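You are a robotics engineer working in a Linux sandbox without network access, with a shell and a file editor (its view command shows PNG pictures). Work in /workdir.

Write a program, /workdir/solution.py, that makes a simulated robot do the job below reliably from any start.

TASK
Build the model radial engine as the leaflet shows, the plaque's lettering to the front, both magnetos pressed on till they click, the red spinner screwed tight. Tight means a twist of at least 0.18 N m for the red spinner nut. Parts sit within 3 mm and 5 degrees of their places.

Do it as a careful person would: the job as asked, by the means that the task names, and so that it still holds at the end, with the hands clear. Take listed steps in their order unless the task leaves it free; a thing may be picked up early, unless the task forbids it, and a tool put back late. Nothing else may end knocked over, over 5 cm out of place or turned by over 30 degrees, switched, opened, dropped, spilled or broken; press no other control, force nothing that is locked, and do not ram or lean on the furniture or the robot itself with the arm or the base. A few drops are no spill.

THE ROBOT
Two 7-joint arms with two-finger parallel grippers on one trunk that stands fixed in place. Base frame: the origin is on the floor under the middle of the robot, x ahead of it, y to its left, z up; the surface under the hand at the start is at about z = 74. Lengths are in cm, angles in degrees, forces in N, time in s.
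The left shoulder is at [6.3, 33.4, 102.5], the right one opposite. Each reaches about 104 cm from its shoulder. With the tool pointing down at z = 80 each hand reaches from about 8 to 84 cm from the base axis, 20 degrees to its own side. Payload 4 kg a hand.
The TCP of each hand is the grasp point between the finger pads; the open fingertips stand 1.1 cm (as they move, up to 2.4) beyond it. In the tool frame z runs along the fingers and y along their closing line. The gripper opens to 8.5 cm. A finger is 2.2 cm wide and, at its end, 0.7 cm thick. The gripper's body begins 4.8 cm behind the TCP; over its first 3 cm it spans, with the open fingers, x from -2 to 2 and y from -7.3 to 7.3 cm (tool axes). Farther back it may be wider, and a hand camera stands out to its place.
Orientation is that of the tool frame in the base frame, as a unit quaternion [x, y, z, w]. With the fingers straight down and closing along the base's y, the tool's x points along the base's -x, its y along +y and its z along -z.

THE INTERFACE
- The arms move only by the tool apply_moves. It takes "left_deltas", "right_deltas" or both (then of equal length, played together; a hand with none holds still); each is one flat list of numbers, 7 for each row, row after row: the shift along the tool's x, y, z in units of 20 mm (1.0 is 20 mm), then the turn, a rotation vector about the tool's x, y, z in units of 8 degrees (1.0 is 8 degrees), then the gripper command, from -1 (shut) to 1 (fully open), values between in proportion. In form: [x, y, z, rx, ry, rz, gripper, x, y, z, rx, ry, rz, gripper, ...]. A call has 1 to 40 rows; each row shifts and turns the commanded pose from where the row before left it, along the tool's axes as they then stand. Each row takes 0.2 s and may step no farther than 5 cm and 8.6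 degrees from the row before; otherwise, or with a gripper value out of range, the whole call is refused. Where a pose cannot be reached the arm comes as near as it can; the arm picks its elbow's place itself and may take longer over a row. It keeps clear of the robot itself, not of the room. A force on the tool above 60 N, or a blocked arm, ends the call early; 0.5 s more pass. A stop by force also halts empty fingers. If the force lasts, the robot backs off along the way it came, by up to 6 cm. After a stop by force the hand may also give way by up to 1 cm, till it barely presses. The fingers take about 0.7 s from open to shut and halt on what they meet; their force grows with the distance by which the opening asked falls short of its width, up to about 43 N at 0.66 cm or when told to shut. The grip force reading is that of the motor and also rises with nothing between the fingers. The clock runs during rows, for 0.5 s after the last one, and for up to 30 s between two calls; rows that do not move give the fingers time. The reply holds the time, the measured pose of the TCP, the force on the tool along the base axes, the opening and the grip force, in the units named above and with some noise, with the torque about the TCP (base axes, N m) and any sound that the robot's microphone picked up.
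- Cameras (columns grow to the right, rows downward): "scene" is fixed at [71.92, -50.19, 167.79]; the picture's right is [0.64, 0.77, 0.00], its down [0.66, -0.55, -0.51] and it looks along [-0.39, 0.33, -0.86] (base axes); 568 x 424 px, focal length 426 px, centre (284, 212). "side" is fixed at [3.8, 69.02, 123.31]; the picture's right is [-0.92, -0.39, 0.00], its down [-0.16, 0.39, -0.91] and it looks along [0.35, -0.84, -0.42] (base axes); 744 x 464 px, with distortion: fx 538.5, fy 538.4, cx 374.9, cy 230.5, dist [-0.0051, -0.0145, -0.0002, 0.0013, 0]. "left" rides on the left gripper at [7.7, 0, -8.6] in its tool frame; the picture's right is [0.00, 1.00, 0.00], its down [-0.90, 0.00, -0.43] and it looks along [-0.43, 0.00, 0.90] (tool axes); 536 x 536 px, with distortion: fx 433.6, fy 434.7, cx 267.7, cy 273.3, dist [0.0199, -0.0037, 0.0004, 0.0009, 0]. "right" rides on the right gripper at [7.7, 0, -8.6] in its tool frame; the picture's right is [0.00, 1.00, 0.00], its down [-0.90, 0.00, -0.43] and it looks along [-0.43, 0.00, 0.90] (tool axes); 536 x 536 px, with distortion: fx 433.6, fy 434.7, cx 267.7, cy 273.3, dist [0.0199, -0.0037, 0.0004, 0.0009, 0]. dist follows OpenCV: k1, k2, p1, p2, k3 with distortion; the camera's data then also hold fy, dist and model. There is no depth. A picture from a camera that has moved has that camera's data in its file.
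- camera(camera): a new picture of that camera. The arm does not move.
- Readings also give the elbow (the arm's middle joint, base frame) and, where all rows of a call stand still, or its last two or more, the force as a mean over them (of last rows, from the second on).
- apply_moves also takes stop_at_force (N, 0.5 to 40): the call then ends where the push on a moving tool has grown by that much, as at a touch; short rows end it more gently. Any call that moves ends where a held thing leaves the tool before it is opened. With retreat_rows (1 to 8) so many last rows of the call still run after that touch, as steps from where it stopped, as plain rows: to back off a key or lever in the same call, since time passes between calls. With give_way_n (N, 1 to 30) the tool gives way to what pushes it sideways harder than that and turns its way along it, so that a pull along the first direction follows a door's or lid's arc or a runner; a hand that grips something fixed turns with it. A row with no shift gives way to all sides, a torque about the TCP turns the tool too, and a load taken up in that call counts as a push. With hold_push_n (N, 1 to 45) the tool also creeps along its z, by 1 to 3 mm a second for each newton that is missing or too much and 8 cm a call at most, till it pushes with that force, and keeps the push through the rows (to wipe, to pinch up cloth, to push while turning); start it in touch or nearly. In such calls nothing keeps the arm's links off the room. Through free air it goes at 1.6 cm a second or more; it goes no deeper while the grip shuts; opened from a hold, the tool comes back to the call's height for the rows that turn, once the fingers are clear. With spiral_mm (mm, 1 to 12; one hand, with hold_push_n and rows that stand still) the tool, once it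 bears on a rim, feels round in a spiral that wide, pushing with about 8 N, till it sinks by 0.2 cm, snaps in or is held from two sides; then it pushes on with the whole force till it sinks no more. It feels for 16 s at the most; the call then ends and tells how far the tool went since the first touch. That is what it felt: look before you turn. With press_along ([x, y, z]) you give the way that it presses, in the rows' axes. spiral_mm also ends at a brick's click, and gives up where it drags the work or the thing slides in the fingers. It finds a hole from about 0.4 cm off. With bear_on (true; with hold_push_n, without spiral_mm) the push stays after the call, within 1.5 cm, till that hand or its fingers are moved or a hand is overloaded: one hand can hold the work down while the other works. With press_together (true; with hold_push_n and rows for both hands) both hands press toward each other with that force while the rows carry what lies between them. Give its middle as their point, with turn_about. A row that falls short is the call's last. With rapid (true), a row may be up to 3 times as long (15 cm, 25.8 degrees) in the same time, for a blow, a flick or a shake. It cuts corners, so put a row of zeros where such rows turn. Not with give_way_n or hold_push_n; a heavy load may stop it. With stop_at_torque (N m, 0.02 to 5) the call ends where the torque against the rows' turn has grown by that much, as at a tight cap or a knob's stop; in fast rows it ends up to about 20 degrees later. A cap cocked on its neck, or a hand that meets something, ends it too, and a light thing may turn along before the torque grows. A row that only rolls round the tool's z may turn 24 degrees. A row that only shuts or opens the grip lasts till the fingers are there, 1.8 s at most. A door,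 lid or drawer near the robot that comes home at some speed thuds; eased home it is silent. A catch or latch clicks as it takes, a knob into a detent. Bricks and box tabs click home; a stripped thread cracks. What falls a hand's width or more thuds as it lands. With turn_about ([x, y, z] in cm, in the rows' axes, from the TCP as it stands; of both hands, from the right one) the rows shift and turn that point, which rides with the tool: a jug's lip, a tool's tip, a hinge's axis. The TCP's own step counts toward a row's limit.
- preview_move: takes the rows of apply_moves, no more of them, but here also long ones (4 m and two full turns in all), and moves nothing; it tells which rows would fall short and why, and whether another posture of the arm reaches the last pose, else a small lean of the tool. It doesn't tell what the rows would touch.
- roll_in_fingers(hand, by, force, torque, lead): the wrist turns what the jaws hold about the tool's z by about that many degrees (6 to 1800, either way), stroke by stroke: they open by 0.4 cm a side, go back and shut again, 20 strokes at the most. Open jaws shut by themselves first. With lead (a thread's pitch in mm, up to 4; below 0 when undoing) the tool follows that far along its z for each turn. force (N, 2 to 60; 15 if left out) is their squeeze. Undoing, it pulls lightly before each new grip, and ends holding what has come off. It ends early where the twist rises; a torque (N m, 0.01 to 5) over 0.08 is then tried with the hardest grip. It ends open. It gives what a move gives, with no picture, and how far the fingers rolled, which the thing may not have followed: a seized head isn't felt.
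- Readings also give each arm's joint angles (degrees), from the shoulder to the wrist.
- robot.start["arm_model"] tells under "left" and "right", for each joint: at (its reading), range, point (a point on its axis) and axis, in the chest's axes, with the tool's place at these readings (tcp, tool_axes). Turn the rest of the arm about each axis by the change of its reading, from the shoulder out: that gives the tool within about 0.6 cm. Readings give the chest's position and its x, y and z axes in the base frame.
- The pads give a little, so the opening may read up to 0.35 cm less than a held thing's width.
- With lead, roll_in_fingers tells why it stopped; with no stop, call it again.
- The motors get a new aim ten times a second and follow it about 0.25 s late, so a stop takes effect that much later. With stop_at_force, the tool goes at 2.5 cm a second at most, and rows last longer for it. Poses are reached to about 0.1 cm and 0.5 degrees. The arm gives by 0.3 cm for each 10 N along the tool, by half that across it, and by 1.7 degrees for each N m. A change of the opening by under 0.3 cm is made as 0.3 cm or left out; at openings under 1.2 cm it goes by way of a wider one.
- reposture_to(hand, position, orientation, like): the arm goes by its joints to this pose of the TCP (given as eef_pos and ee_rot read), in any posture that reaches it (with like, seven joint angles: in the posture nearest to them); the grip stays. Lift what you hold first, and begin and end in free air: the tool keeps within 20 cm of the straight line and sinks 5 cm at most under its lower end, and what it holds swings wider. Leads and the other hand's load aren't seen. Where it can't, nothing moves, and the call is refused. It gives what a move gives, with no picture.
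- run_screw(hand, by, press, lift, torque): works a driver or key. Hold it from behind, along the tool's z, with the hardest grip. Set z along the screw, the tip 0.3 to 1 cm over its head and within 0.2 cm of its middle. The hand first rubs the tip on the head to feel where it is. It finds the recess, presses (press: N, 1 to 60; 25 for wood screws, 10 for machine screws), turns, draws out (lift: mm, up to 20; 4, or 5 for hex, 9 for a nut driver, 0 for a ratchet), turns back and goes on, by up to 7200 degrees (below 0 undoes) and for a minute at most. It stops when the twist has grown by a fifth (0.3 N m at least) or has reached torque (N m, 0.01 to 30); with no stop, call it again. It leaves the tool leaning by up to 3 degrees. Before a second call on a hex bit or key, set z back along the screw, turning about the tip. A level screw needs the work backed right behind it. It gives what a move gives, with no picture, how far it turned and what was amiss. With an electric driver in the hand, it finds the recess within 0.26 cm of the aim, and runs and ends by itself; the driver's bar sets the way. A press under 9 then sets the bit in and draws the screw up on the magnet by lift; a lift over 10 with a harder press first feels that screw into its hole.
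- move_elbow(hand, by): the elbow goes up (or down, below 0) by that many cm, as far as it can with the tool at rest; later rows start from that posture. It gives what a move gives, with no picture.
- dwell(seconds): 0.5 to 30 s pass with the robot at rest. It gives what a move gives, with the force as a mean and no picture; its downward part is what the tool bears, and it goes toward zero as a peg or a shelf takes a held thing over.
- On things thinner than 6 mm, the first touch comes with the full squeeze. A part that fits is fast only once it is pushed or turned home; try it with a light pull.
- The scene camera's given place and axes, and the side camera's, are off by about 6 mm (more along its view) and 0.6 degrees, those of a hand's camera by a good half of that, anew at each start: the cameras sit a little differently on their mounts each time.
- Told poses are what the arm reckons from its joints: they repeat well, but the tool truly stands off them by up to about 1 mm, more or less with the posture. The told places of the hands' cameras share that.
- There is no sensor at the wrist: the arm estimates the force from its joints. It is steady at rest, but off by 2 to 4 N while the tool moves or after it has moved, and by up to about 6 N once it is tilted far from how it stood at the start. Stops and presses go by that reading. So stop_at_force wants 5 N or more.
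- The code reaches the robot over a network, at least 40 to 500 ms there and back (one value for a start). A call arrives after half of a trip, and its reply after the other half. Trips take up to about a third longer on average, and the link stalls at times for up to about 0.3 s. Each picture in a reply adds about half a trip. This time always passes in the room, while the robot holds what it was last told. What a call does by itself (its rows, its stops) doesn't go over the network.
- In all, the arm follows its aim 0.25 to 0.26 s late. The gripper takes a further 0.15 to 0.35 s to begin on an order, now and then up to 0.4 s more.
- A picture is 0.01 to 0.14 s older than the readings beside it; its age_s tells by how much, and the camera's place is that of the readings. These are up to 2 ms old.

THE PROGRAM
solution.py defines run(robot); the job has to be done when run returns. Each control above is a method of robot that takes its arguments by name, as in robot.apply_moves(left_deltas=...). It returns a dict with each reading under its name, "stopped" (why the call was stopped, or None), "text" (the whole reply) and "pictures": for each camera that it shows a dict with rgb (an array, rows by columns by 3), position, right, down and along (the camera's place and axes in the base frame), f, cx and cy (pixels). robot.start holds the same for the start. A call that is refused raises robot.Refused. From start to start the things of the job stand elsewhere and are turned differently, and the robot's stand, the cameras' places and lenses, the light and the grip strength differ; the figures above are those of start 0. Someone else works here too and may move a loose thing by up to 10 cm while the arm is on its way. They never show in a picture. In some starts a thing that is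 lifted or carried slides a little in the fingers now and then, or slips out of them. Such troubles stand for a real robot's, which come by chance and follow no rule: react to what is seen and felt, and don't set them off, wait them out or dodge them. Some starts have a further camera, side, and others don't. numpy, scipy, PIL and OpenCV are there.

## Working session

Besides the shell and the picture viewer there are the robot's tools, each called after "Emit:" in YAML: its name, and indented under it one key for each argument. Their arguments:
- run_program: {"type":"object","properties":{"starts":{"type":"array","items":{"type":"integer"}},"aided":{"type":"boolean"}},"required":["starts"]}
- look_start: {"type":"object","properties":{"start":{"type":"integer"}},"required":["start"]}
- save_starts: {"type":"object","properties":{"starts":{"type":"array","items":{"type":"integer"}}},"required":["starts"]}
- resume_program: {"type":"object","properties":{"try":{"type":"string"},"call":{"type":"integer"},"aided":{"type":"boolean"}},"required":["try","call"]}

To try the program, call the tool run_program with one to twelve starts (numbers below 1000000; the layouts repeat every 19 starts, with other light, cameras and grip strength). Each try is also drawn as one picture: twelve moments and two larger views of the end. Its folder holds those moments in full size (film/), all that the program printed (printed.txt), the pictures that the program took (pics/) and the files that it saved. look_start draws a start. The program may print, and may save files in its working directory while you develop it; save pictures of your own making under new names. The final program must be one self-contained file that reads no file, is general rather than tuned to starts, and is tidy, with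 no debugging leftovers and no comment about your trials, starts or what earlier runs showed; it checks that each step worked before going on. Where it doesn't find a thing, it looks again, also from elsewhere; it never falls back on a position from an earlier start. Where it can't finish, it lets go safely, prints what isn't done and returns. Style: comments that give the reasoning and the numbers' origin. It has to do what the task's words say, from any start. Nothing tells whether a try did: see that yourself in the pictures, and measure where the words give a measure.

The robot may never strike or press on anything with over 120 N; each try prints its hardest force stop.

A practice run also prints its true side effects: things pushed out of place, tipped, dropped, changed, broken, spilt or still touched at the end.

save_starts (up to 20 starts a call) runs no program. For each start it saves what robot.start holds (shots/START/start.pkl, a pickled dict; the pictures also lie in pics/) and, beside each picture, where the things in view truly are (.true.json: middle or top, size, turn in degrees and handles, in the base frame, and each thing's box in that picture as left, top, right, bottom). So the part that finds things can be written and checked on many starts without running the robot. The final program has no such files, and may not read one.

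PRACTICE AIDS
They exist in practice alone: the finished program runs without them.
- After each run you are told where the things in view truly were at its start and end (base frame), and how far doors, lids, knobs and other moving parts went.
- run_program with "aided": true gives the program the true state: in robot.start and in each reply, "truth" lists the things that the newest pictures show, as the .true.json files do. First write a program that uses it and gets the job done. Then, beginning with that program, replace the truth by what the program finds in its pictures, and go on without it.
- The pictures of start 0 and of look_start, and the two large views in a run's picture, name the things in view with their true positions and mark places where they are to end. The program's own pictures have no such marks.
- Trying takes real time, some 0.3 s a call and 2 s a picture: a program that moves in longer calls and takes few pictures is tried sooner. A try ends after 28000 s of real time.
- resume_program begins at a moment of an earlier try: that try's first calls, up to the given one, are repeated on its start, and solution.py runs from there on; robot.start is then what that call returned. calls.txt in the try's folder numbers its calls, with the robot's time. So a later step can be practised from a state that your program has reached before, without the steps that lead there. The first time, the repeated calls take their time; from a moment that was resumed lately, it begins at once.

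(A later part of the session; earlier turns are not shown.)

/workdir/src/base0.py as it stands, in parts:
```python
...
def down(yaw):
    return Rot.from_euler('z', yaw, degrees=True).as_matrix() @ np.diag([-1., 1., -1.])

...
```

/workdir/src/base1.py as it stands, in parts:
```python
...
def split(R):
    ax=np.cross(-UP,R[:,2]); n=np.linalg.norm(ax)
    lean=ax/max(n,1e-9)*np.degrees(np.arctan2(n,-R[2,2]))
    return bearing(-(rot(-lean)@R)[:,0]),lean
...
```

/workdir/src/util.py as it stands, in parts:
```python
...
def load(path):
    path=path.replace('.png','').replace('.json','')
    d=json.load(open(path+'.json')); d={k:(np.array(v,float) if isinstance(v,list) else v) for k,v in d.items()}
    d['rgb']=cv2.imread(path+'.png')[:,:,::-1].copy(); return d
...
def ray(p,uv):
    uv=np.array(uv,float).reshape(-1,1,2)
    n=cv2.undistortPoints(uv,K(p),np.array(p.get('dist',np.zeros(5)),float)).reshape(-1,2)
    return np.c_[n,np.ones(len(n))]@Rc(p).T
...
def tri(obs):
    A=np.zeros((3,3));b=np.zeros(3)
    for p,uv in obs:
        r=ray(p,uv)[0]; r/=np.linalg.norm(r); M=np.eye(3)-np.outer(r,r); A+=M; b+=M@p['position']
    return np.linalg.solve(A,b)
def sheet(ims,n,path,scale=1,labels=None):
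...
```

Emit:
run_program:
  starts: [20,24,28]
  aided: true

```text
start 20: the program ran to its end; ended at 151 s after 85 calls; force stops 0; side effects: none; picture: runs/006_start20/film.png
truly, at the start (base frame, cm): engine stand middle [41.1, -1.4, 83.9], turned 130.0 degrees; engine cylinder middle [33.7, 24.7, 76.3], turned -73.0 degrees; engine cylinder middle [26.6, 24.2, 76.2], turned -8.0 degrees; engine cylinder middle [25.6, 18.7, 76.2], turned 19.0 degrees; engine cylinder middle [33.6, 40.5, 75.3], turned -33.0 degrees; engine cylinder middle [40.6, 26.8, 76.3], turned 17.0 degrees; engine cylinder middle [25.6, 37.9, 76.1], turned -102.0 degrees; engine cylinder middle [34.3, 32.4, 76.3], turned -176.0 degrees; brass plaque middle [47.6, 19.5, 76.2], turned -90.0 degrees; cam gear middle [45.4, -30.8, 75.6], turned 90.0 degrees; front cover middle [43.8, -20.4, 76.3], turned -88.0 degrees; nose case middle [44.4, -36.7, 76.0], turned -88.0 degrees; thrust collar middle [31.6, -18.0, 75.4], turned 115.0 degrees; wooden propeller middle [52.1, -27.6, 75.6], turned -88.0 degrees; hub plate middle [27.4, -27.6, 75.3], turned 81.0 degrees; magneto middle [36.1, -19.6, 76.0], turned -88.0 degrees
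truly, at the end (base frame, cm): engine stand middle [32.4, 0.1, 83.9], turned 127.0 degrees; engine cylinder middle [33.7, 24.7, 76.3], turned -73.0 degrees; engine cylinder middle [26.6, 24.2, 76.2], turned -8.0 degrees; engine cylinder middle [25.6, 18.7, 76.2], turned 19.0 degrees; engine cylinder middle [33.6, 40.5, 75.3], turned -33.0 degrees; engine cylinder middle [40.6, 26.8, 76.3], turned 17.0 degrees; engine cylinder middle [25.6, 37.9, 76.1], turned -102.0 degrees; engine cylinder middle [34.3, 32.4, 76.3], turned -176.0 degrees; brass plaque middle [47.6, 19.5, 76.2], turned -90.0 degrees; cam gear middle [45.4, -30.8, 75.6], turned 90.0 degrees; front cover middle [43.8, -20.4, 76.3], turned -88.0 degrees; nose case middle [44.4, -36.7, 76.0], turned -88.0 degrees; thrust collar middle [31.6, -18.0, 75.4], turned 115.0 degrees; wooden propeller middle [52.1, -27.6, 75.6], turned -88.0 degrees; hub plate middle [27.4, -27.6, 75.3], turned 81.0 degrees; magneto middle [36.1, -19.6, 76.0], turned -88.0 degrees
short left 11.3 0 [23. 25. 86.] [47.2, -28.7, -4.4, 144.9, 21.0, 47.1, -55.8]

start 24: the program ran to its end; ended at 177 s after 86 calls; force stops 0; side effects: none; picture: runs/006_start24/film.png
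truly, at the start (base frame, cm): engine stand middle [47.3, 8.6, 83.9], turned -103.0 degrees; engine cylinder middle [44.3, 48.2, 75.8], turned 110.0 degrees; engine cylinder middle [30.6, 30.1, 75.4], turned -59.0 degrees; engine cylinder middle [38.9, 26.3, 76.3], turned 169.0 degrees; engine cylinder middle [50.8, 46.6, 76.3], turned 44.0 degrees; engine cylinder middle [48.4, 37.6, 76.3], turned -174.0 degrees; engine cylinder middle [32.9, 43.6, 75.8], turned 44.0 degrees; engine cylinder middle [50.0, 26.4, 76.3], turned 138.0 degrees; brass plaque middle [57.1, 29.5, 76.2], turned -91.0 degrees; cam gear middle [50.3, -19.7, 75.6], turned 175.0 degrees; front cover middle [54.1, -12.1, 76.3], turned -92.0 degrees; nose case middle [54.6, -25.6, 76.0], turned -141.0 degrees; thrust collar middle [39.9, -5.3, 75.0], turned 73.0 degrees; wooden propeller middle [64.9, -22.6, 75.6], turned 101.0 degrees; hub plate middle [36.0, -11.1, 75.3], turned 130.0 degrees; magneto middle [46.4, -10.8, 76.0], turned -92.0 degrees
truly, at the end (base frame, cm): engine stand middle [47.3, 8.6, 83.9], turned -103.0 degrees; engine cylinder middle [44.3, 48.2, 75.8], turned 110.0 degrees; engine cylinder middle [30.6, 30.1, 75.4], turned -59.0 degrees; engine cylinder middle [38.9, 26.3, 76.3], turned 169.0 degrees; engine cylinder middle [50.8, 46.6, 76.3], turned 44.0 degrees; engine cylinder middle [48.4, 37.6, 76.3], turned -174.0 degrees; engine cylinder middle [32.9, 43.6, 75.8], turned 44.0 degrees; engine cylinder middle [50.0, 26.4, 76.3], turned 138.0 degrees; brass plaque middle [57.1, 29.5, 76.2], turned -91.0 degrees; cam gear middle [50.3, -19.7, 75.6], turned 175.0 degrees; front cover middle [54.1, -12.1, 76.3], turned -92.0 degrees; nose case middle [54.6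, -25.6, 76.0], turned -141.0 degrees; thrust collar middle [39.9, -5.3, 75.0], turned 73.0 degrees; wooden propeller middle [64.9, -22.6, 75.6], turned 101.0 degrees; hub plate middle [36.0, -11.1, 75.3], turned 130.0 degrees; magneto middle [46.4, -10.8, 76.0], turned -92.0 degrees
short left 2.9 0 [29. 33. 85.] [-56.9, 8.8, -24.2, 145.0, -40.6, 34.9, 127.2]
short left 6.7 1 [31. 41. 86.] [-78.8, -18.9, -60.1, 144.9, -13.3, 22.6, -16.2]
short right 14.3 5 [ 68. -24.  86.] [1.9, 63.0, -17.9, 17.2, 1.0, 117.6, 141.4]
STOP stopped in row 10 (right hand): the arm was blocked (upper arm on something outside); the commanded pose is now the measured one

start 28: the program ran to its end; ended at 155 s after 86 calls; force stops 0; side effects: none; picture: runs/006_start28/film.png
truly, at the start (base frame, cm): engine stand middle [62.1, -3.5, 83.9], turned -88.0 degrees; engine cylinder middle [43.8, 24.7, 76.1], turned 23.0 degrees; engine cylinder middle [49.6, 15.8, 76.3], turned -25.0 degrees; engine cylinder middle [49.0, 8.6, 76.3], turned 31.0 degrees; engine cylinder middle [43.1, 34.1, 75.3], turned 32.0 degrees; engine cylinder middle [67.4, 29.2, 76.3], turned -47.0 degrees; engine cylinder middle [73.2, 10.0, 76.3], turned 114.0 degrees; engine cylinder middle [61.5, 7.9, 76.3], turned 35.0 degrees; brass plaque middle [67.6, 14.5, 76.2], turned -90.0 degrees; cam gear middle [67.5, -34.4, 75.6], turned 82.0 degrees; front cover middle [66.0, -25.6, 76.3], turned -91.0 degrees; nose case middle [65.8, -41.9, 76.0], turned -91.0 degrees; thrust collar middle [51.5, -28.7, 75.4], turned -123.0 degrees; wooden propeller middle [73.9, -33.3, 75.6], turned -91.0 degrees; hub plate middle [50.8, -18.6, 74.8], turned 136.0 degrees; magneto middle [58.4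, -24.5, 76.0], turned -91.0 degrees
truly, at the end (base frame, cm): engine stand middle [62.1, -3.5, 83.9], turned -88.0 degrees; engine cylinder middle [43.8, 24.7, 76.1], turned 23.0 degrees; engine cylinder middle [49.6, 15.8, 76.3], turned -25.0 degrees; engine cylinder middle [49.0, 8.6, 76.3], turned 31.0 degrees; engine cylinder middle [43.1, 34.1, 75.3], turned 32.0 degrees; engine cylinder middle [67.4, 29.2, 76.3], turned -47.0 degrees; engine cylinder middle [73.2, 10.0, 76.3], turned 114.0 degrees; engine cylinder middle [61.5, 7.9, 76.3], turned 35.0 degrees; brass plaque middle [67.6, 14.5, 76.2], turned -90.0 degrees; cam gear middle [67.5, -34.4, 75.6], turned 82.0 degrees; front cover middle [66.0, -25.6, 76.3], turned -91.0 degrees; nose case middle [65.8, -41.9, 76.0], turned -91.0 degrees; thrust collar middle [51.5, -28.7, 75.4], turned -123.0 degrees; wooden propeller middle [73.9, -33.3, 75.6], turned -91.0 degrees; hub plate middle [50.8, -18.6, 74.8], turned 136.0 degrees; magneto middle [58.4, -24.5, 76.0], turned -91.0 degrees
short left 0.3 4 [65. -2. 98.] [33.5, 67.8, 11.3, 2.2, -5.2, 110.7, -105.1]
short left 15.2 26 [75.  7. 90.] [22.2, 63.9, -3.6, 12.6, 16.6, 116.2, -107.7]
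short left 6.0 92 [71. 16. 90.] [18.2, 71.2, -3.3, 4.8, 3.3, 103.9, -132.8]
short right 17.9 79 [ 70. -37.  86.] [1.1, 65.0, -14.0, 9.1, 2.1, 117.0, 53.3]
short right 13.2 12 [ 69. -27.  86.] [-2.2, 65.2, -11.8, 9.1, 2.8, 117.4, 140.5]
short right 14.2 9 [ 68. -44.  86.] [-11.9, 65.0, -12.7, 10.8, -0.7, 117.5, 141.0]
short right 16.4 10 [ 76. -35.  86.] [-6.1, 64.3, -14.1, 11.7, 2.2, 116.7, 141.2]
```

```bash
cd /workdir; ls runs runs/*20
```

```text
runs:
002_start0
003_start0
004_start0
005_start0
006_start20
006_start24
006_start28

runs/006_start20:
calls.txt
film
film.png
log.json
pics
printed.txt
solution.py
```

```bash
cd /workdir; python3 -c "
import json,numpy as np
L=json.load(open('runs/006_start20/log.json'))
print([(l['tag'],l['truth'][0]['centre'][:2]) for l in L[:12]])
L=json.load(open('runs/006_start24/log.json'))
for l in L: print(l['side'][0],l['tag'],np.array(l['T'])[:3,3].round(0),np.round(l['q']).astype(int))
"; python3 -c "
import sys; sys.path.insert(0,'src')
from util import *
ims=[load(f'shots/{s}/pics/000_side')['rgb'] for s in (2,4,5,9,10,15)]
sheet(ims,3,'v/a.png',.65)"
```

```text
[('survey', [41.1, -1.4]), ('survey', [41.1, -1.4]), ('survey', [41.1, -1.4]), ('survey', [41.1, -1.4]), ('stand', [32.4, 0.1]), ('stand', [32.4, 0.1]), ('stand', [32.4, 0.1]), ('stand', [32.4, 0.1]), (2, [32.4, 0.1]), (2, [32.4, 0.1]), (3, [32.4, 0.1]), (3, [32.4, 0.1])]
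l survey [ 34.  12. 107.] [ 20  20 -12  82  -7  97 149]
l survey [ 50.  12. 109.] [ 20  27  -8  64   2  93 153]
l survey [ 50.  38. 109.] [-28  23 -34  73  12  91 176]
l survey [ 34.  38. 107.] [-39  17 -42  90  10  98 175]
l stand [47.  8. 98.] [  4  33 -44  84  23  73 140]
l stand [50.  8. 98.] [  8  30 -25  83   3  66  69]
l stand [46.  9. 97.] [ 42  14   5 113  20  33 -44]
l stand [50.  9. 98.] [  43   30   20   79   -5   74 -105]
l 1 [45. 45. 86.] [  23   37   34  106    7   48 -108]
l 1 [44. 48. 83.] [-10  31  16 111 -13  40 -75]
l 2 [29. 33. 88.] [-57   9 -24 145 -41  35 127]
l 2 [31. 30. 83.] [  7  17   1 140  -1  24  54]
l 3 [42. 26. 86.] [ -5  42 -26  92  15  76 164]
l 3 [39. 26. 84.] [-10  26 -27 124  21  35 158]
l 6 [31. 41. 92.] [-79 -19 -60 145 -13  23 -16]
l 6 [33. 44. 83.] [-169  -26 -132  131  -34   36   19]
l 8 [60. 32. 86.] [-173  -62 -137   53  -43  102  170]
l 8 [57. 29. 84.] [-150  -49 -128   89  -42   63  175]
r survey [ 34. -12. 107.] [ -9  32 -64  80  12  98 126]
r survey [ 50. -12. 109.] [ -3  36 -58  63  28  98 133]
r survey [ 50. -38. 109.] [-41  32 -64  73  27  95 162]
r survey [ 34. -38. 107.] [-53  25 -67  90  17 101 164]
r stand [47.  7. 98.] [ 22  49 -54  60  38  87 137]
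r stand [50.  8. 98.] [ 21  46 -40  58  18  78  60]
r stand [47.  7. 97.] [ 46  25  -6  96  23  39 -43]
r stand [50.  7. 98.] [  49   44   11   53   -2   85 -108]
r 9 [ 53. -21.  86.] [-13  59 -45  68  20  84 130]
r 9 [ 50. -20.  83.] [ -8  42 -40 100  34  51 110]
r 10 [ 57. -13.  86.] [  0  66 -44  48  21  95 133]
r 10 [ 54. -12.  84.] [  1  48 -41  86  35  59 113]
r 11 [ 57. -27.  86.] [-18  61 -42  59  18  89 133]
r 11 [ 55. -26.  84.] [-14  44 -37  93  31  53 114]
r 12 [43. -5. 89.] [  6  54 -48  73  19  85 128]
r 12 [37. -5. 88.] [ 10  35 -47 105  31  54 109]
r 13 [ 64. -22.  99.] [  2  63 -18  17   1 118 141]
r 13 [ 65. -23.  83.] [  0  52 -22  68  19  63 128]
r 14 [ 39. -11.  85.] [  4  46 -33  90   9  71 138]
r 14 [ 36. -11.  83.] [ 16  31 -27 117  22  37 118]
r 15 [ 50. -11.  90.] [  5  51 -29  66   6  87 139]
r 15 [ 44. -10.  89.] [ 14  31 -26 100  16  53 123]
```

View /workdir/v/a.png

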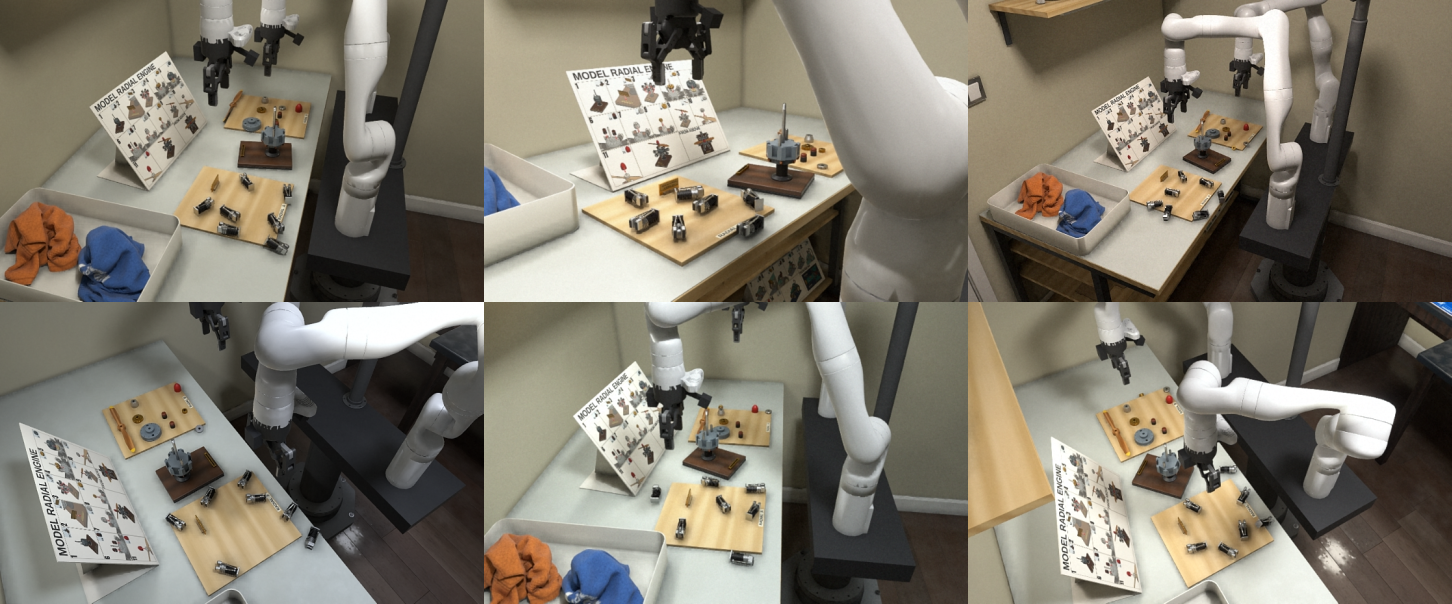

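```bash
cd /workdir
python3 -c "
import sys; sys.path.insert(0,'src')
from util import *
P={n:load(f'runs/004_start0/pics/{n:03d}_right') for n in (4,6,9,11,14,16)}
o={4:(0,0),6:(640,0),9:(1280,0),11:(0,640),14:(640,640),16:(1280,640)}
def T(**k): return tri([(P[int(n[1:])],(np.array(uv)-o[int(n[1:])])/2+110) for n,uv in k.items()]).round(2)
print('tip',T(a4=(305,340),a6=(942,553),a11=(297,1192),a14=(929,1192),a16=(1572,1205)))
print('studL',T(a4=(407,302),a6=(1046,327),a9=(1687,356),a11=(323,904),a14=(856,934),a16=(1483,1032)))
print('studR',T(a4=(207,369),a6=(847,383),a9=(1493,388),a14=(1011,1054),a16=(1680,980)))
print('vertex back',T(a4=(328,187),a6=(966,158),a9=(1612,179)))
print('vertex front',T(a4=(355,476),a11=(447,968),a14=(1084,950))) 
print('base',T(a4=(96,219),a6=(705,68)),T(a4=(567,563),a6=(1186,385),a9=(1830,246)),T(a11=(113,946),a16=(1798,936)))
print('slot',T(a4=(474,568),a6=(1098,396),a11=(609,811)),T(a4=(318,618),a11=(549,956)))
# gripper
for n,pts in ((58,dict(box0=(243,150),box1=(279,200),cam=(70,167),cam2=(84,197),cam3=(113,183),tip=(203,345),body=(155,172),white=(93,113),stalk=(154,150))),(70,dict(box=(958-780,148),box2=(1010-780,205),tip=(926-780,319),out=(907-780,312),pad=(926-780,268),k1=(882-780,260),k2=(890-780,183),palm=(985-780,243))),(88,dict(tip=(964-780,726-390),out=(947-780,716-390),k0=(947-780,675-390),k1=(922-780,668-390),k2=(893-780,598-390)))):
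    p=load(f'runs/005_start0/pics/{n:03d}_right')
    for k,(u,v) in pts.items():
        r=ray(p,(535-(u+70),535-(v+60)))[0]
        y=8-{'box0':1.7,'box1':1.7,'box':5.4,'box2':5.4}.get(k,1.1 if n>60 else 1.2)
        X=p['position']+r*(y-p['position'][1])/r[1]; print(n,k,(X-[42,8,102]).round(1))
"
```

```text
tip [ 35.02 -12.22  94.  ]
studL [34.26 -9.92 87.52]
studR [ 35.82 -14.62  87.53]
vertex back [ 31.35 -11.93  84.59]
vertex front [ 38.3  -11.41  87.24]
base [ 31.2  -20.42  75.94] [43.74 -2.94 76.03] [ 30.92 -19.96  76.37]
slot [43.57 -6.63 76.88] [ 45.58 -12.3   76.18]
58 box0 [ 3.1 -1.7 11.8]
58 box1 [ 5.7 -1.7  8.3]
58 cam [-9.  -1.2 10.5]
58 cam2 [-8.1 -1.2  8.4]
58 cam3 [-6.  -1.2  9.4]
58 tip [ 0.4 -1.2 -2.7]
58 body [-3.  -1.2 10.2]
58 white [-7.3 -1.2 14.3]
58 stalk [-3.1 -1.2 11.7]
70 box [-1.2 -5.4 11.9]
70 box2 [ 2.  -5.4  8.4]
70 tip [-3.8 -1.1 -0.7]
70 out [-5.2 -1.1 -0.1]
70 pad [-3.8 -1.1  3.2]
70 k1 [-6.9 -1.1  3.8]
70 k2 [-6.2 -1.1  9.4]
70 palm [ 0.6 -1.1  5.1]
88 tip [-1.  -1.1 -2. ]
88 out [-2.3 -1.1 -1.2]
88 k0 [-2.2 -1.1  1.9]
88 k1 [-4.1 -1.1  2.4]
88 k2 [-6.1 -1.1  7.6]
```

```bash
cd /workdir
cat > src/p10_geo.py <<'EOF'
import itertools

import cv2
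import numpy as np
from scipy import ndimage
from scipy.spatial.transform import Rotation

# ---------------------------------------------------------------------------
# Geometry: lengths in cm, angles in degrees, poses as 4 x 4 matrices
# ---------------------------------------------------------------------------

X, Y, UP = np.eye(3)
norm = np.linalg.norm
inv = np.linalg.inv


def unit(v):
    return v / np.maximum(norm(v, axis=-1, keepdims=True), 1e-9)


def wrap(angle, period=360):
    return (angle + period / 2) % period - period / 2


def rot(vector):
    return Rotation.from_rotvec(np.array(vector, float), degrees=True).as_matrix()


def rotvec(R):
    return Rotation.from_matrix(R[:3, :3]).as_rotvec(degrees=True)


def flat(angle):
    """The level unit vector(s) at this bearing."""
    a = np.radians(angle)
    return np.stack([np.cos(a), np.sin(a), 0 * a], -1)


def bearing(v):
    return np.degrees(np.arctan2(v[..., 1], v[..., 0]))


def swing(a, b):
    """The shortest rotation vector that takes direction a to direction b."""
    axis = np.cross(a, b)
    return unit(axis) * np.degrees(np.arctan2(norm(axis), np.dot(a, b)))


def angle(a, b):
    return np.degrees(np.arctan2(norm(np.cross(a, b)), np.dot(a, b)))


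def pose(p=(0, 0, 0), R=np.eye(3)):
    T = np.eye(4)
    T[:3, :3], T[:3, 3] = R, p
    return T


def turn(vector):
    return pose(R=rot(vector))


def shifted(T, by):
    return pose(T[:3, 3] + by, T[:3, :3])


def turned(T, vector):
    """T turned about its own origin; the vector is in the outer frame."""
    return pose(T[:3, 3], rot(vector) @ T[:3, :3])


def apply(T, points):
    return np.asarray(points) @ T[:3, :3].T + T[:3, 3]


def apart(A, B):
    return norm(A[:3, 3] - B[:3, 3])


def grid(*axes):
    return np.stack(np.meshgrid(*axes, indexing="ij"), -1).reshape(-1, len(axes)).astype(float)


def span(a, b, step):
    """From a to b, both included, in steps of at most this size."""
    return np.linspace(a, b, int(np.ceil(abs(b - a) / step - 1e-6)) + 1)


class Shape:
    """A rigid thing: the edges and colours that show in a picture, and its solid."""

    def __init__(self, spacing=0.15):
        self.spacing = spacing
        self.edges = np.zeros((0, 7))  # point, direction, weight of sharp edges
        self.skin = np.zeros((0, 6))  # point, normal of round faces, which show as outlines
        self.hull = np.zeros((0, 3))  # points that may touch the ground
        self.paints = []  # (colour, points)
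        self.solids = []  # functions: points -> distance outside the solid

    def distance(self, points):
        return np.min([solid(points) for solid in self.solids], axis=0)

    def line(self, a, b, weight=1.0, spacing=None):
        a, b = np.array(a, float), np.array(b, float)
        n = max(1, round(norm(b - a) / (spacing or self.spacing)))
        points = a + np.outer((np.arange(n) + 0.5) / n, b - a)
        self.edges = np.r_[self.edges, np.c_[points, np.tile([*unit(b - a), weight], (n, 1))]]

    def loop(self, corners, **how):
        for a, b in zip(corners, np.roll(corners, -1, axis=0)):
            self.line(a, b, **how)

    def ring(self, radius, z, frame=np.eye(4), weight=1.0):
        n = int(np.clip(2 * np.pi * radius / self.spacing, 20, 72))
        a = np.arange(n) * 360 / n
        rows = np.c_[apply(frame, radius * flat(a) + z * UP), flat(a + 90) @ frame[:3, :3].T, [weight] * n]
        self.edges = np.r_[self.edges, rows]

    def lathe(self, profile, frame=np.eye(4), bore=0.0, outline=True):
        """A turned body; the profile lists (radius, z) with rising z."""
        radii, heights = np.array(profile, float).T
        around, back = flat(np.arange(0, 360, 6.0)), inv(frame)
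        for (r0, z0), (r1, z1) in zip(profile, profile[1:]):
            n = round((z1 - z0) / self.spacing) if outline else 0
            normals = unit(around * (z1 - z0) + UP * (r0 - r1)) @ frame[:3, :3].T
            for f in (np.arange(n) + 0.5) / max(n, 1):
                points = apply(frame, around * (r0 + f * (r1 - r0)) + UP * (z0 + f * (z1 - z0)))
                self.skin = np.r_[self.skin, np.c_[points, normals]]
        for r, z in profile:
            self.hull = np.r_[self.hull, apply(frame, around[::4] * r + UP * z)]

        def solid(points):
            p = apply(back, points)
            r, z = np.hypot(p[..., 0], p[..., 1]), p[..., 2]
            out = np.maximum(r - np.interp(z, heights, radii), np.maximum(heights[0] - z, z - heights[-1]))
            return np.maximum(out, bore - r) if bore else out
        self.solids.append(solid)

    def box(self, xs, ys, zs, weight=1.0):
        corners = grid(xs, ys, zs)
        for a, b in itertools.combinations(corners, 2):
            if weight and np.count_nonzero(a != b) == 1:
                self.line(a, b, weight)
        self.hull = np.r_[self.hull, corners]
        middle, half = corners.mean(0), np.ptp(corners, axis=0) / 2
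        self.solids.append(lambda points: (np.abs(points - middle) - half).max(-1))

    def paint(self, colour, points):
        self.paints.append((colour, np.array(points, float)))

    def paint_rings(self, colour, rings, frame=np.eye(4)):
        around = flat(np.arange(0, 360, 30.0))
        self.paint(colour, apply(frame, np.concatenate([around * r + UP * z for r, z in rings])))

    def unhidden(self, points, eye):
        """Which points the shape itself does not hide from an eye (both in its own frame)."""
        reach = np.geomspace(0.12, norm(np.ptp(self.hull, axis=0)), 26)
        rays = points[:, None] + unit(eye - points)[:, None] * reach[:, None]
        return self.distance(rays).min(1, initial=1) > -0.025

    def contours(self, eye):
        """The edge and outline samples that show from there, as rows like those of self.edges."""
        sight = unit(eye - self.skin[:, :3])
        grazing = np.abs((sight * self.skin[:, 3:]).sum(1)) < 0.052  # half the 6 degree step of lathe
        along = unit(np.cross(self.skin[grazing, 3:], sight[grazing]))
        rows = np.r_[self.edges, np.c_[self.skin[grazing, :3], along, np.ones(len(along))]]
        return rows[self.unhidden(rows[:, :3], eye)]


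EOF
cat > src/p30_view.py <<'EOF'
# ---------------------------------------------------------------------------
# Pictures, and fitting shapes to them
# ---------------------------------------------------------------------------

def sample(image, uv):
    uv = uv.astype(np.float32)
    return cv2.remap(image, uv[..., 0], uv[..., 1], cv2.INTER_LINEAR, borderMode=cv2.BORDER_REPLICATE)


class Mount:
    """How a hand camera truly sits: a small pose, in its own axes, after the one that is told."""

    def __init__(self):
        self.error = np.eye(4)
        self.white = np.ones(3)  # the colour in which it shows the bench top


class View:
    """One picture with its camera."""

    def __init__(self, picture, mount, tool=None, gap=None):
        self.rgb = np.asarray(picture["rgb"], np.uint8)
        self.mount, self.tool = mount, tool
        axes = np.c_[picture["right"], picture["down"], picture["along"]]
        self.told = pose(picture["position"], Rotation.from_matrix(axes).as_matrix())
        self.focal = np.array([picture["f"], picture.get("fy", picture["f"])], float)
        self.centre = np.array([picture["cx"], picture["cy"]], float)
        self.dist = np.array(picture.get("dist", np.zeros(5)), float)
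        self.size = np.array(self.rgb.shape[1::-1])
        # On a log scale an edge is as strong in shade as in light; 25 keeps the grain of black parts down.
        self.tone = cv2.GaussianBlur(np.log(self.rgb.astype(np.float32) + 25), (0, 0), 0.6)
        self.free = np.ones(self.rgb.shape[:2], np.uint8)  # 0 where the fingers hide the scene
        if tool is not None:
            for corners in finger_boxes(gap, 0.12):
                outline = self.project(apply(tool, corners))[0]
                cv2.fillConvexPoly(self.free, cv2.convexHull(outline.round().astype(np.int32)), 0)
        self._cues = {}

    @property
    def camera(self):
        return self.told @ self.mount.error

    def project(self, points):
        """Pixels of base-frame points (OpenCV's lens model), and the points in the camera's frame."""
        local = apply(inv(self.camera), points)
        x, y = np.moveaxis(np.clip(local[..., :2] / np.maximum(local[..., 2:], 0.1), -2, 2), -1, 0)
        k1, k2, p1, p2, k3 = self.dist
        r2 = x * x + y * y
        radial = 1 + r2 * (k1 + r2 * (k2 + r2 * k3))
        bent = np.stack([x * radial + 2 * p1 * x * y + p2 * (r2 + 2 * x * x),
                         y * radial + 2 * p2 * x * y + p1 * (r2 + 2 * y * y)], -1)
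        return bent * self.focal + self.centre, local

    def shows(self, uv, border=4):
        inside = ((uv > border) & (uv < self.size - 1 - border)).all(-1)
        u, v = np.moveaxis(np.clip(uv, 0, self.size - 1).astype(int), -1, 0)
        return inside & (self.free[v, u] > 0)

    def trace(self, rows, T):
        """Contour samples of a shape at pose T: base points, pixels, camera points, normals, weights."""
        points = apply(T, rows[:, :3])
        uv, local = self.project(points)
        run = self.project(points + 0.01 * rows[:, 3:6] @ T[:3, :3].T)[0] - uv
        length = norm(run, axis=1) * local[:, 2] / (0.01 * self.focal[0])  # edges seen end-on count less
        weight = rows[:, 6] * np.clip(length, 0, 1) * self.shows(uv)
        return points, uv, local, unit(run)[:, ::-1] * [1, -1], weight

    def nearest_edges(self, uv, normal, reach):
        """For each sample the likeliest like-directed edge within reach: its offset (px) and worth (0..1)."""
        steps = np.arange(-np.ceil(reach) - 1, np.ceil(reach) + 1.25, 0.5)
        line = uv[:, None] + steps[:, None] * normal[:, None]
        aside = (normal[:, ::-1] * [1, -1])[:, None]
        left, middle, right = (sample(self.tone, line + k * aside) for k in (-1, 0, 1))
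        profile = (left + middle + right) / 3
        across = norm(profile[:, 2:] - profile[:, :-2], axis=2)
        along = norm(right - left, axis=2)[:, 2:-2] / 2
        before, here, after = across[:, :-2], across[:, 1:-1], across[:, 2:]
        offset = steps[2:-2] + np.clip(0.25 * (after - before) / np.maximum(2 * here - before - after, 1e-6), -0.5, 0.5)
        worth = here ** 2 / (here ** 2 + 6 * along ** 2 + FAINT_EDGE ** 2) * ((here >= before) & (here > after))
        best = (worth * here ** 0.25 * np.exp(-1.5 * (offset / reach) ** 2)).argmax(1)
        rows = np.arange(len(uv))
        return offset[rows, best], worth[rows, best]


FAINT_EDGE = 0.06  # tone per pixel that counts as half an edge; camera grain gives about 0.02

# How far a fit may stray from its first guess: x, y, z in cm, then turns about them in degrees.
FREE = (1, 1, 1, 20, 20, 20)
LEVEL = (1, 1, 1, 1e-3, 1e-3, 20)


def fit(shape, T, views, slack=FREE, reaches=(5, 4, 3, 2, 2), held=False, calibrate=False):
    """Pull a shape's contours onto the edges of several pictures (robust Gauss-Newton).

    With held, T is a pose in the tool's frame. With calibrate, the mount of the views' camera is
    fitted too. Returns the pose and the share of the contours that lies on edges.
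    """
    frames = [view.tool if held else np.eye(4) for view in views]
    mount = views[0].mount
    # The mount is off by about 3.5 mm and 0.35 degrees, as the task states.
    sigma = np.array([*slack, *((0.35,) * 6 if calibrate else (1e-5,) * 6)], float)
    strayed = np.r_[np.zeros(6), mount.error[:3, 3], rotvec(mount.error)] * calibrate
    for k, reach in enumerate(reaches):
        if k in (0, len(reaches) // 2):
            contours = [shape.contours(apply(inv(F @ T), view.camera[:3, 3])) for view, F in zip(views, frames)]
        slopes, offsets, weights, total = [np.zeros((0, 12))], [[]], [[]], 1e-6
        for view, F, rows in zip(views, frames, contours):
            points, uv, local, normal, weight = view.trace(rows, F @ T)
            if not weight.any():
                continue
            offset, worth = view.nearest_edges(uv, normal, reach)
            depth = np.maximum(local[:, 2:], 1)
            in_camera = np.c_[normal, -(normal * local[:, :2] / depth).sum(1)] * view.focal[0] / depth
            in_frame = in_camera @ view.camera[:3, :3].T @ F[:3, :3]
            lever = apply(inv(F), points) - T[:3, 3]
            slopes.append(np.c_[in_frame, np.radians(np.cross(lever, in_frame)),
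                                -in_camera, -np.radians(np.cross(local, in_camera))])
            offsets.append(offset)
            weights.append(weight * worth)
            total += weight.sum()
        J, offset, weight = np.concatenate(slopes), np.concatenate(offsets), np.concatenate(weights)
        step = np.zeros(12)
        for _ in range(4):
            w = weight / (1 + ((offset - J @ step) / (0.35 * reach)) ** 2) ** 2
            step = np.linalg.solve((J.T * w) @ J + np.diag(sigma ** -2), (J.T * w) @ offset - strayed / sigma ** 2)
        strayed += step
        T = turned(shifted(T, step[:3]), step[3:6])
        if calibrate:
            mount.error = mount.error @ pose(step[6:9], rot(step[9:]))
    return T, (weight * np.exp(-0.5 * ((offset - J @ step) / 0.8) ** 2)).sum() / total


EOF
cat > src/p20_parts.py <<'EOF'
def fingertip(gap):
    """How far the fingertips stand beyond the TCP: they swing on 5.7 cm links, from 1.1 (open) to 2.4 (shut)."""
    return np.sqrt(5.715 ** 2 - (gap / 2 - 0.55) ** 2) - 3.27


def finger_boxes(gap, margin=0.0):
    """Corners of boxes around each finger's pad, its backing and its joint, in the tool's frame."""
    tip, m = fingertip(gap), margin
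    return [grid([-wide - m, wide + m], [side * (gap / 2 - m), side * (gap / 2 + thick + m)], [tip - high, tip - low + m])
            for side in (-1, 1) for wide, thick, low, high in ((1.1, 0.7, 0, 3.8), (1.1, 1.35, 0.7, 4), (1.4, 3.1, 4, 5.5))]


EOF
cat > src/dev.py <<'EOF'
import glob,json,sys,time,pickle,os
sys.path.insert(0,'/workdir/src')
from util import load,sheet,tri,onz
for _f in sorted(glob.glob('/workdir/src/p[0-9]*.py')): exec(compile(open(_f).read(),_f,'exec'))
from scipy.optimize import least_squares
np.set_printoptions(precision=3,suppress=True,linewidth=170)
def draw(view,shape,T,zoom=4,half=None,dots=True):
    rows=shape.contours(apply(inv(T),view.camera[:3,3])); _,uv,_,n,w=view.trace(rows,T)
    c=(uv.min(0)+uv.max(0))/2; h=half or int(np.ptp(uv,axis=0).max()/2+12)
    if zoom>20: zoom=zoom/(2*h)
    M=np.array([[zoom,0,(h-c[0])*zoom],[0,zoom,(h-c[1])*zoom]],float); S=int(round(2*h*zoom))
    im=cv2.warpAffine(view.rgb,M,(S,S),flags=cv2.INTER_CUBIC)
    if dots:
      for p,ww in zip(uv@M[:,:2].T+M[:,2],w):
        if ww>0: cv2.circle(im,tuple((p*8).round().astype(int)),5,(0,255,0),-1,cv2.LINE_8,3)
    return im
def ortho(view,T,xs,ys,res=.02):
    x=np.arange(*xs,res); y=np.arange(*ys,res)[::-1]
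    P=np.stack([*np.meshgrid(x,y),np.zeros((len(y),len(x)))],-1)
    uv=view.project(apply(T,P))[0].astype(np.float32)
    return cv2.remap(view.rgb,uv[...,0],uv[...,1],cv2.INTER_CUBIC)
def ticks(im,xs,ys,res,step=.5):
    im=im.copy()
    for x in np.arange(np.ceil(xs[0]/step)*step,xs[1],step):
        for y in np.arange(np.ceil(ys[0]/step)*step,ys[1],step):
            p=(int(round((x-xs[0])/res)),int(round(im.shape[0]-1-(y-ys[0])/res)))
            cv2.circle(im,p,2 if abs(x)+abs(y)<1e-6 else 1,(255,0,0) if abs(x-round(x))+abs(y-round(y))<1e-6 else (0,255,0),-1)
    return im
def loadrun(d):
    L=json.load(open(d+'/log.json')); F=[f for f in sorted(glob.glob(d+'/pics/*.png'),key=lambda f:int(f.split('/')[-1].split('_')[0])) if '/000_' not in f]
    M={'left':Mount(),'right':Mount()}
    for l,f in zip(L,F): l['view']=View(load(f),M[l['side']],np.array(l['T']),l['gap']); l['file']=f
    return L,M
def tune(build,par,free,items,rounds=4,slack=FREE,calibrate=False,reaches=(3,2,2)):
    """items: list of [T,views]; joint GN on shape params with poses (and mounts) marginalised"""
    for it in range(rounds):
        sh=build(**par); dS=[build(**{**par,k:par[k]+1e-4}) for k in free]
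        H=np.eye(len(free))*20; g=np.zeros(len(free)); sc=[]
        for item in items:
            item[0],s=fit(sh,item[0],item[1],slack,reaches,calibrate=calibrate); sc.append(s); T=item[0]
            Js,os_,ws=[],[],[]
            for v in item[1]:
                eye=apply(inv(T),v.camera[:3,3]); sight=unit(eye-sh.skin[:,:3]); gz=np.abs((sight*sh.skin[:,3:]).sum(1))<.052
                al=unit(np.cross(sh.skin[gz,3:],sight[gz])); rows=np.r_[sh.edges,np.c_[sh.skin[gz,:3],al,np.ones(len(al))]]; vis=sh.unhidden(rows[:,:3],eye); rows=rows[vis]
                P,uv,local,n,w=v.trace(rows,T); o,worth=v.nearest_edges(uv,n,reaches[0] if it<rounds-2 else 2)
                ic=np.c_[n,-(n*local[:,:2]/local[:,2:]).sum(1)]*v.focal[0]/local[:,2:]; iw=ic@v.camera[:3,:3].T
                Jp=np.stack([(((np.r_[d.edges[:,:3],d.skin[gz,:3]][vis]-rows[:,:3])/1e-4)@T[:3,:3].T*iw).sum(1) if d.edges.shape==sh.edges.shape and d.skin.shape==sh.skin.shape else 0*o for d in dS],1)
                Js.append(np.c_[Jp,iw,np.radians(np.cross(P-T[:3,3],iw)),-ic,-np.radians(np.cross(local,ic))]); os_.append(o); ws.append(w*worth/(1+(o/(2 if it<rounds-2 else 1))**2)**2)
            J=np.concatenate(Js);o=np.concatenate(os_);w=np.concatenate(ws);k=len(free)
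            A=(J.T*w)@J+np.diag(np.r_[np.zeros(k),np.array([*slack,*((.35,)*6 if calibrate else (1e-5,)*6)],float)**-2]); b=(J.T*w)@o
            H+=A[:k,:k]-A[:k,k:]@np.linalg.solve(A[k:,k:],A[k:,:k]); g+=b[:k]-A[:k,k:]@np.linalg.solve(A[k:,k:],b[k:])
        d=np.linalg.solve(H,g)
        for k_,x in zip(free,d): par[k_]=round(float(par[k_]+x),3)
    print(np.round(sc,2),par)
    return par
EOF
cat > /tmp/t.py <<'EOF'
import sys; sys.path.insert(0,'src')
from dev import *
def stand(top=10.4,ap=3.72,back=3.05,lip=3.45,wide=1.1,mouth=.8,floor=7.8,bot=7.5,deck=1.9,x0=-6.5,x1=11.3,hw=6.5,sy=2.6,sr=.38,st=13.5,tip=19.9,r=.4,gx=9.7,gz=2.6,gl=2.9,gw=.25,go=.45):
    s=Shape(.2)
    s.box([x0,x1],[-hw,hw],[0,deck],0); s.loop([(x0,-hw,deck),(x1,-hw,deck),(x1,hw,deck),(x0,hw,deck)],spacing=.5)
    c=ap*np.tan(np.pi/7)
    half=[(back,wide),(lip,wide),(lip,mouth),(ap,mouth),(ap,c)]
    face=[(x,-y,top) for x,y in half[-2::-1]]+[(x,y,top) for x,y in half]
    s.loop(np.concatenate([apply(turn(UP*(180+k*360/7)),face) for k in range(7)]))
    s.lathe([(3.9,bot),(3.9,top)],outline=False)
    s.lathe([(r,top),(r,tip-1.8)]); s.lathe([(r,tip-1.8),(r,tip-.25),(.28,tip)],outline=False); s.ring(.28,tip)
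    for y in (-sy,sy):
        F=pose([0,y,0]); s.lathe([(sr,top),(sr,st-.25),(.26,st)],F); s.ring(.26,st,F)
    return s
M=Mount(); V=[View(load(f'runs/004_start0/pics/{n:03d}_right'),M) for n in (4,6,9,11,14,16,19,21)]
T=pose([35.13,-12.2,74],rot(UP*19))
T,s=fit(stand(),T,V,LEVEL,(14,12,10,8,8,6,6,5,4,3,3),calibrate=True); print(T,s,M.error[:3,3],rotvec(M.error))
import inspect
par={k:v.default for k,v in inspect.signature(stand).parameters.items()}
it=[[T,V]]
tune(stand,par,'ap back lip wide mouth deck x0 x1 hw sy sr st tip r'.split(),it,8,LEVEL,True,(4,3,3)); T=it[0][0]
print(T,bearing(T[:3,0]),M.error[:3,3],rotvec(M.error))
pickle.dump((T,M.error),open('v/s0.pkl','wb'))
a=ticks(ortho(V[0],T@pose([0,0,par['top']]),(-4.5,4.5),(-4.5,4.5),.0125),(-4.5,4.5),(-4.5,4.5),.0125)
sheet([a,draw(V[7],stand(**par),T,720)],2,'v/a.png')
EOF
python3 /tmp/t.py
```

```text
[[  0.946  -0.325   0.     35.065]
 [  0.325   0.946   0.    -12.143]
 [ -0.     -0.      1.     74.008]
 [  0.      0.      0.      1.   ]] 0.47769903858672 [ 0.222 -0.409 -0.661] [-0.404  0.274 -0.572]
[0.58] {'top': 10.4, 'ap': 3.726, 'back': 3.003, 'lip': 3.558, 'wide': 1.1, 'mouth': 0.8, 'floor': 7.8, 'bot': 7.5, 'deck': 1.447, 'x0': -6.592, 'x1': 11.489, 'hw': 6.603, 'sy': 2.601, 'sr': 0.413, 'st': 13.181, 'tip': 19.9, 'r': 0.395, 'gx': 9.7, 'gz': 2.6, 'gl': 2.9, 'gw': 0.25, 'go': 0.45}
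[[  0.946  -0.323   0.     35.066]
 [  0.323   0.946   0.    -12.143]
 [ -0.     -0.      1.     74.052]
 [  0.      0.      0.      1.   ]] 18.836391530060865 [ 0.205 -0.342 -0.691] [-0.26   0.331 -0.564]
```

View /workdir/v/a.png

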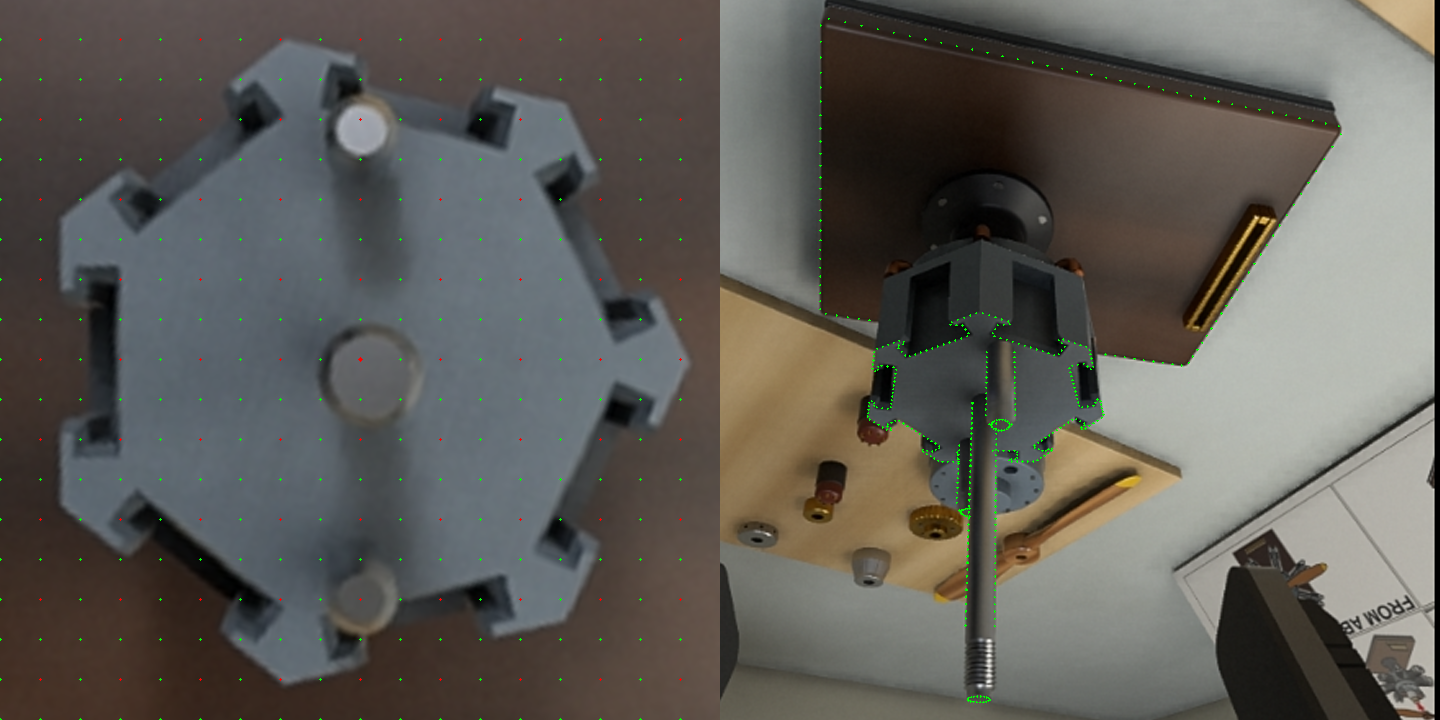

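```bash
cd /workdir; cat > /tmp/t.py <<'EOF'
import sys; sys.path.insert(0,'src')
from dev import *
def stand(top=10.5,ap=3.72,back=3.0,lip=3.55,wide=1.17,mouth=.8,floor=7.8,bot=7.5,deck=1.7,x0=-6.5,x1=11.3,hw=6.5,sy=2.6,sr=.4,st=13.3,tip=19.9,r=.4,gx=9.7,gz=2.6,gl=3.1,gw=.25,go=.45,rt=.28,srt=.26):
    s=Shape(.2)
    s.box([x0,x1],[-hw,hw],[0,deck],0)
    for z in (0,deck): s.loop([(x0,-hw,z),(x1,-hw,z),(x1,hw,z),(x0,hw,z)],spacing=.5)
    c=ap*np.tan(np.pi/7)
    half=[(back,wide),(lip,wide),(lip,mouth),(ap,mouth),(ap,c)]
    face=[(x,-y,top) for x,y in half[-2::-1]]+[(x,y,top) for x,y in half]
    s.loop(np.concatenate([apply(turn(UP*(180+k*360/7)),face) for k in range(7)]))
    for k in range(7):
        F=turn(UP*(180+k*360/7))
        s.line(*apply(F,[(ap,-.7,floor),(ap,.7,floor)])); s.line(*apply(F,[(ap,-c,bot),(ap,c,bot)])); s.line(*apply(F,[(ap,c,top),(ap,c,bot)]))
    s.solids.append(lambda p: np.maximum((p@flat(180+np.arange(7)*360/7).T).max(-1)-ap,np.maximum(p[...,2]-top,bot-p[...,2])))
    s.lathe([(r,top),(r,tip-1.8)]); s.lathe([(r,tip-1.8),(r,tip-.25),(rt,tip)],outline=False); s.ring(rt,tip)
    for y in (-sy,sy):
        F=pose([0,y,0]); s.lathe([(sr,top),(sr,st-.25),(srt,st)],F); s.ring(srt,st,F)
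    return s
M=Mount(); V=[View(load(f'runs/004_start0/pics/{n:03d}_right'),M) for n in (4,6,9,11,14,16,19,21)]
it=[[pose([35.13,-12.2,74],rot(UP*19)),V]]
for s in (24,28):
    L,Ms=loadrun(f'runs/006_start{s}'); t=L[0]['truth'][0]
    for side in Ms: it.append([pose([*(t['centre']-2.4*flat(t['yaw']-90))[:2],74],rot(UP*(t['yaw']-90))),[l['view'] for l in L if l['tag']=='stand' and l['side']==side]])
for i in it: print(i[0][:3,3],bearing(i[0][:3,0])); i[0],s=fit(stand(),*i,LEVEL,(14,12,10,8,8,6,6,5,4,3,3),calibrate=True)
import inspect
par={k:v.default for k,v in inspect.signature(stand).parameters.items()}
tune(stand,par,'top ap back lip wide mouth deck x0 x1 sy sr st r floor bot rt srt'.split(),it,10,LEVEL,True,(4,3,3))
for T,V_ in it: print(T[:3,3],bearing(T[:3,0]).round(2),V_[0].mount.error[:3,3],rotvec(V_[0].mount.error))
T=it[0][0]; pickle.dump((T,M.error),open('v/s0.pkl','wb'))
ims=[]
for v,TT in ((V[0],T),(V[3],T),(V[6],T),(V[7],T),(it[1][1][1],it[1][0]),(it[1][1][2],it[1][0])):
    ims.append(ticks(ortho(v,TT@pose([0,0,2.6]),(8.5,11),(-4,4),.0125),(8.5,11),(-4,4),.0125))
sheet([np.hstack(ims+[draw(V[2],stand(**par),T,640)])],1,'v/a.png')
EOF
python3 /tmp/t.py
```

```text
[ 35.13 -12.2   74.  ] 19.0
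[49.638  8.06  74.   ] 167.0
[49.638  8.06  74.   ] 167.0
[64.499 -3.416 74.   ] -178.0
[64.499 -3.416 74.   ] -178.0
[0.62 0.66 0.66 0.67 0.63] {'top': 10.543, 'ap': 3.679, 'back': 2.966, 'lip': 3.509, 'wide': 1.169, 'mouth': 0.873, 'floor': 7.93, 'bot': 7.501, 'deck': 1.734, 'x0': -6.512, 'x1': 11.319, 'hw': 6.5, 'sy': 2.569, 'sr': 0.407, 'st': 13.272, 'tip': 19.9, 'r': 0.395, 'gx': 9.7, 'gz': 2.6, 'gl': 3.1, 'gw': 0.25, 'go': 0.45, 'rt': 0.307, 'srt': 0.275}
[ 35.071 -12.145  73.955] 18.81 [ 0.231 -0.317 -0.436] [-0.221  0.266 -0.553]
[49.613  7.974 73.906] 166.94 [ 0.179  0.121 -0.062] [-0.129  0.137  0.272]
[49.709  8.065 74.014] 166.93 [-0.139  0.008 -0.03 ] [ 0.059  0.01  -0.178]
[64.505 -3.489 73.957] -178.67 [-0.023  0.032 -0.168] [0.015 0.288 0.079]
[64.695 -3.483 74.162] -179.09 [-0.127 -0.168 -0.277] [ 0.046 -0.172  0.319]
```

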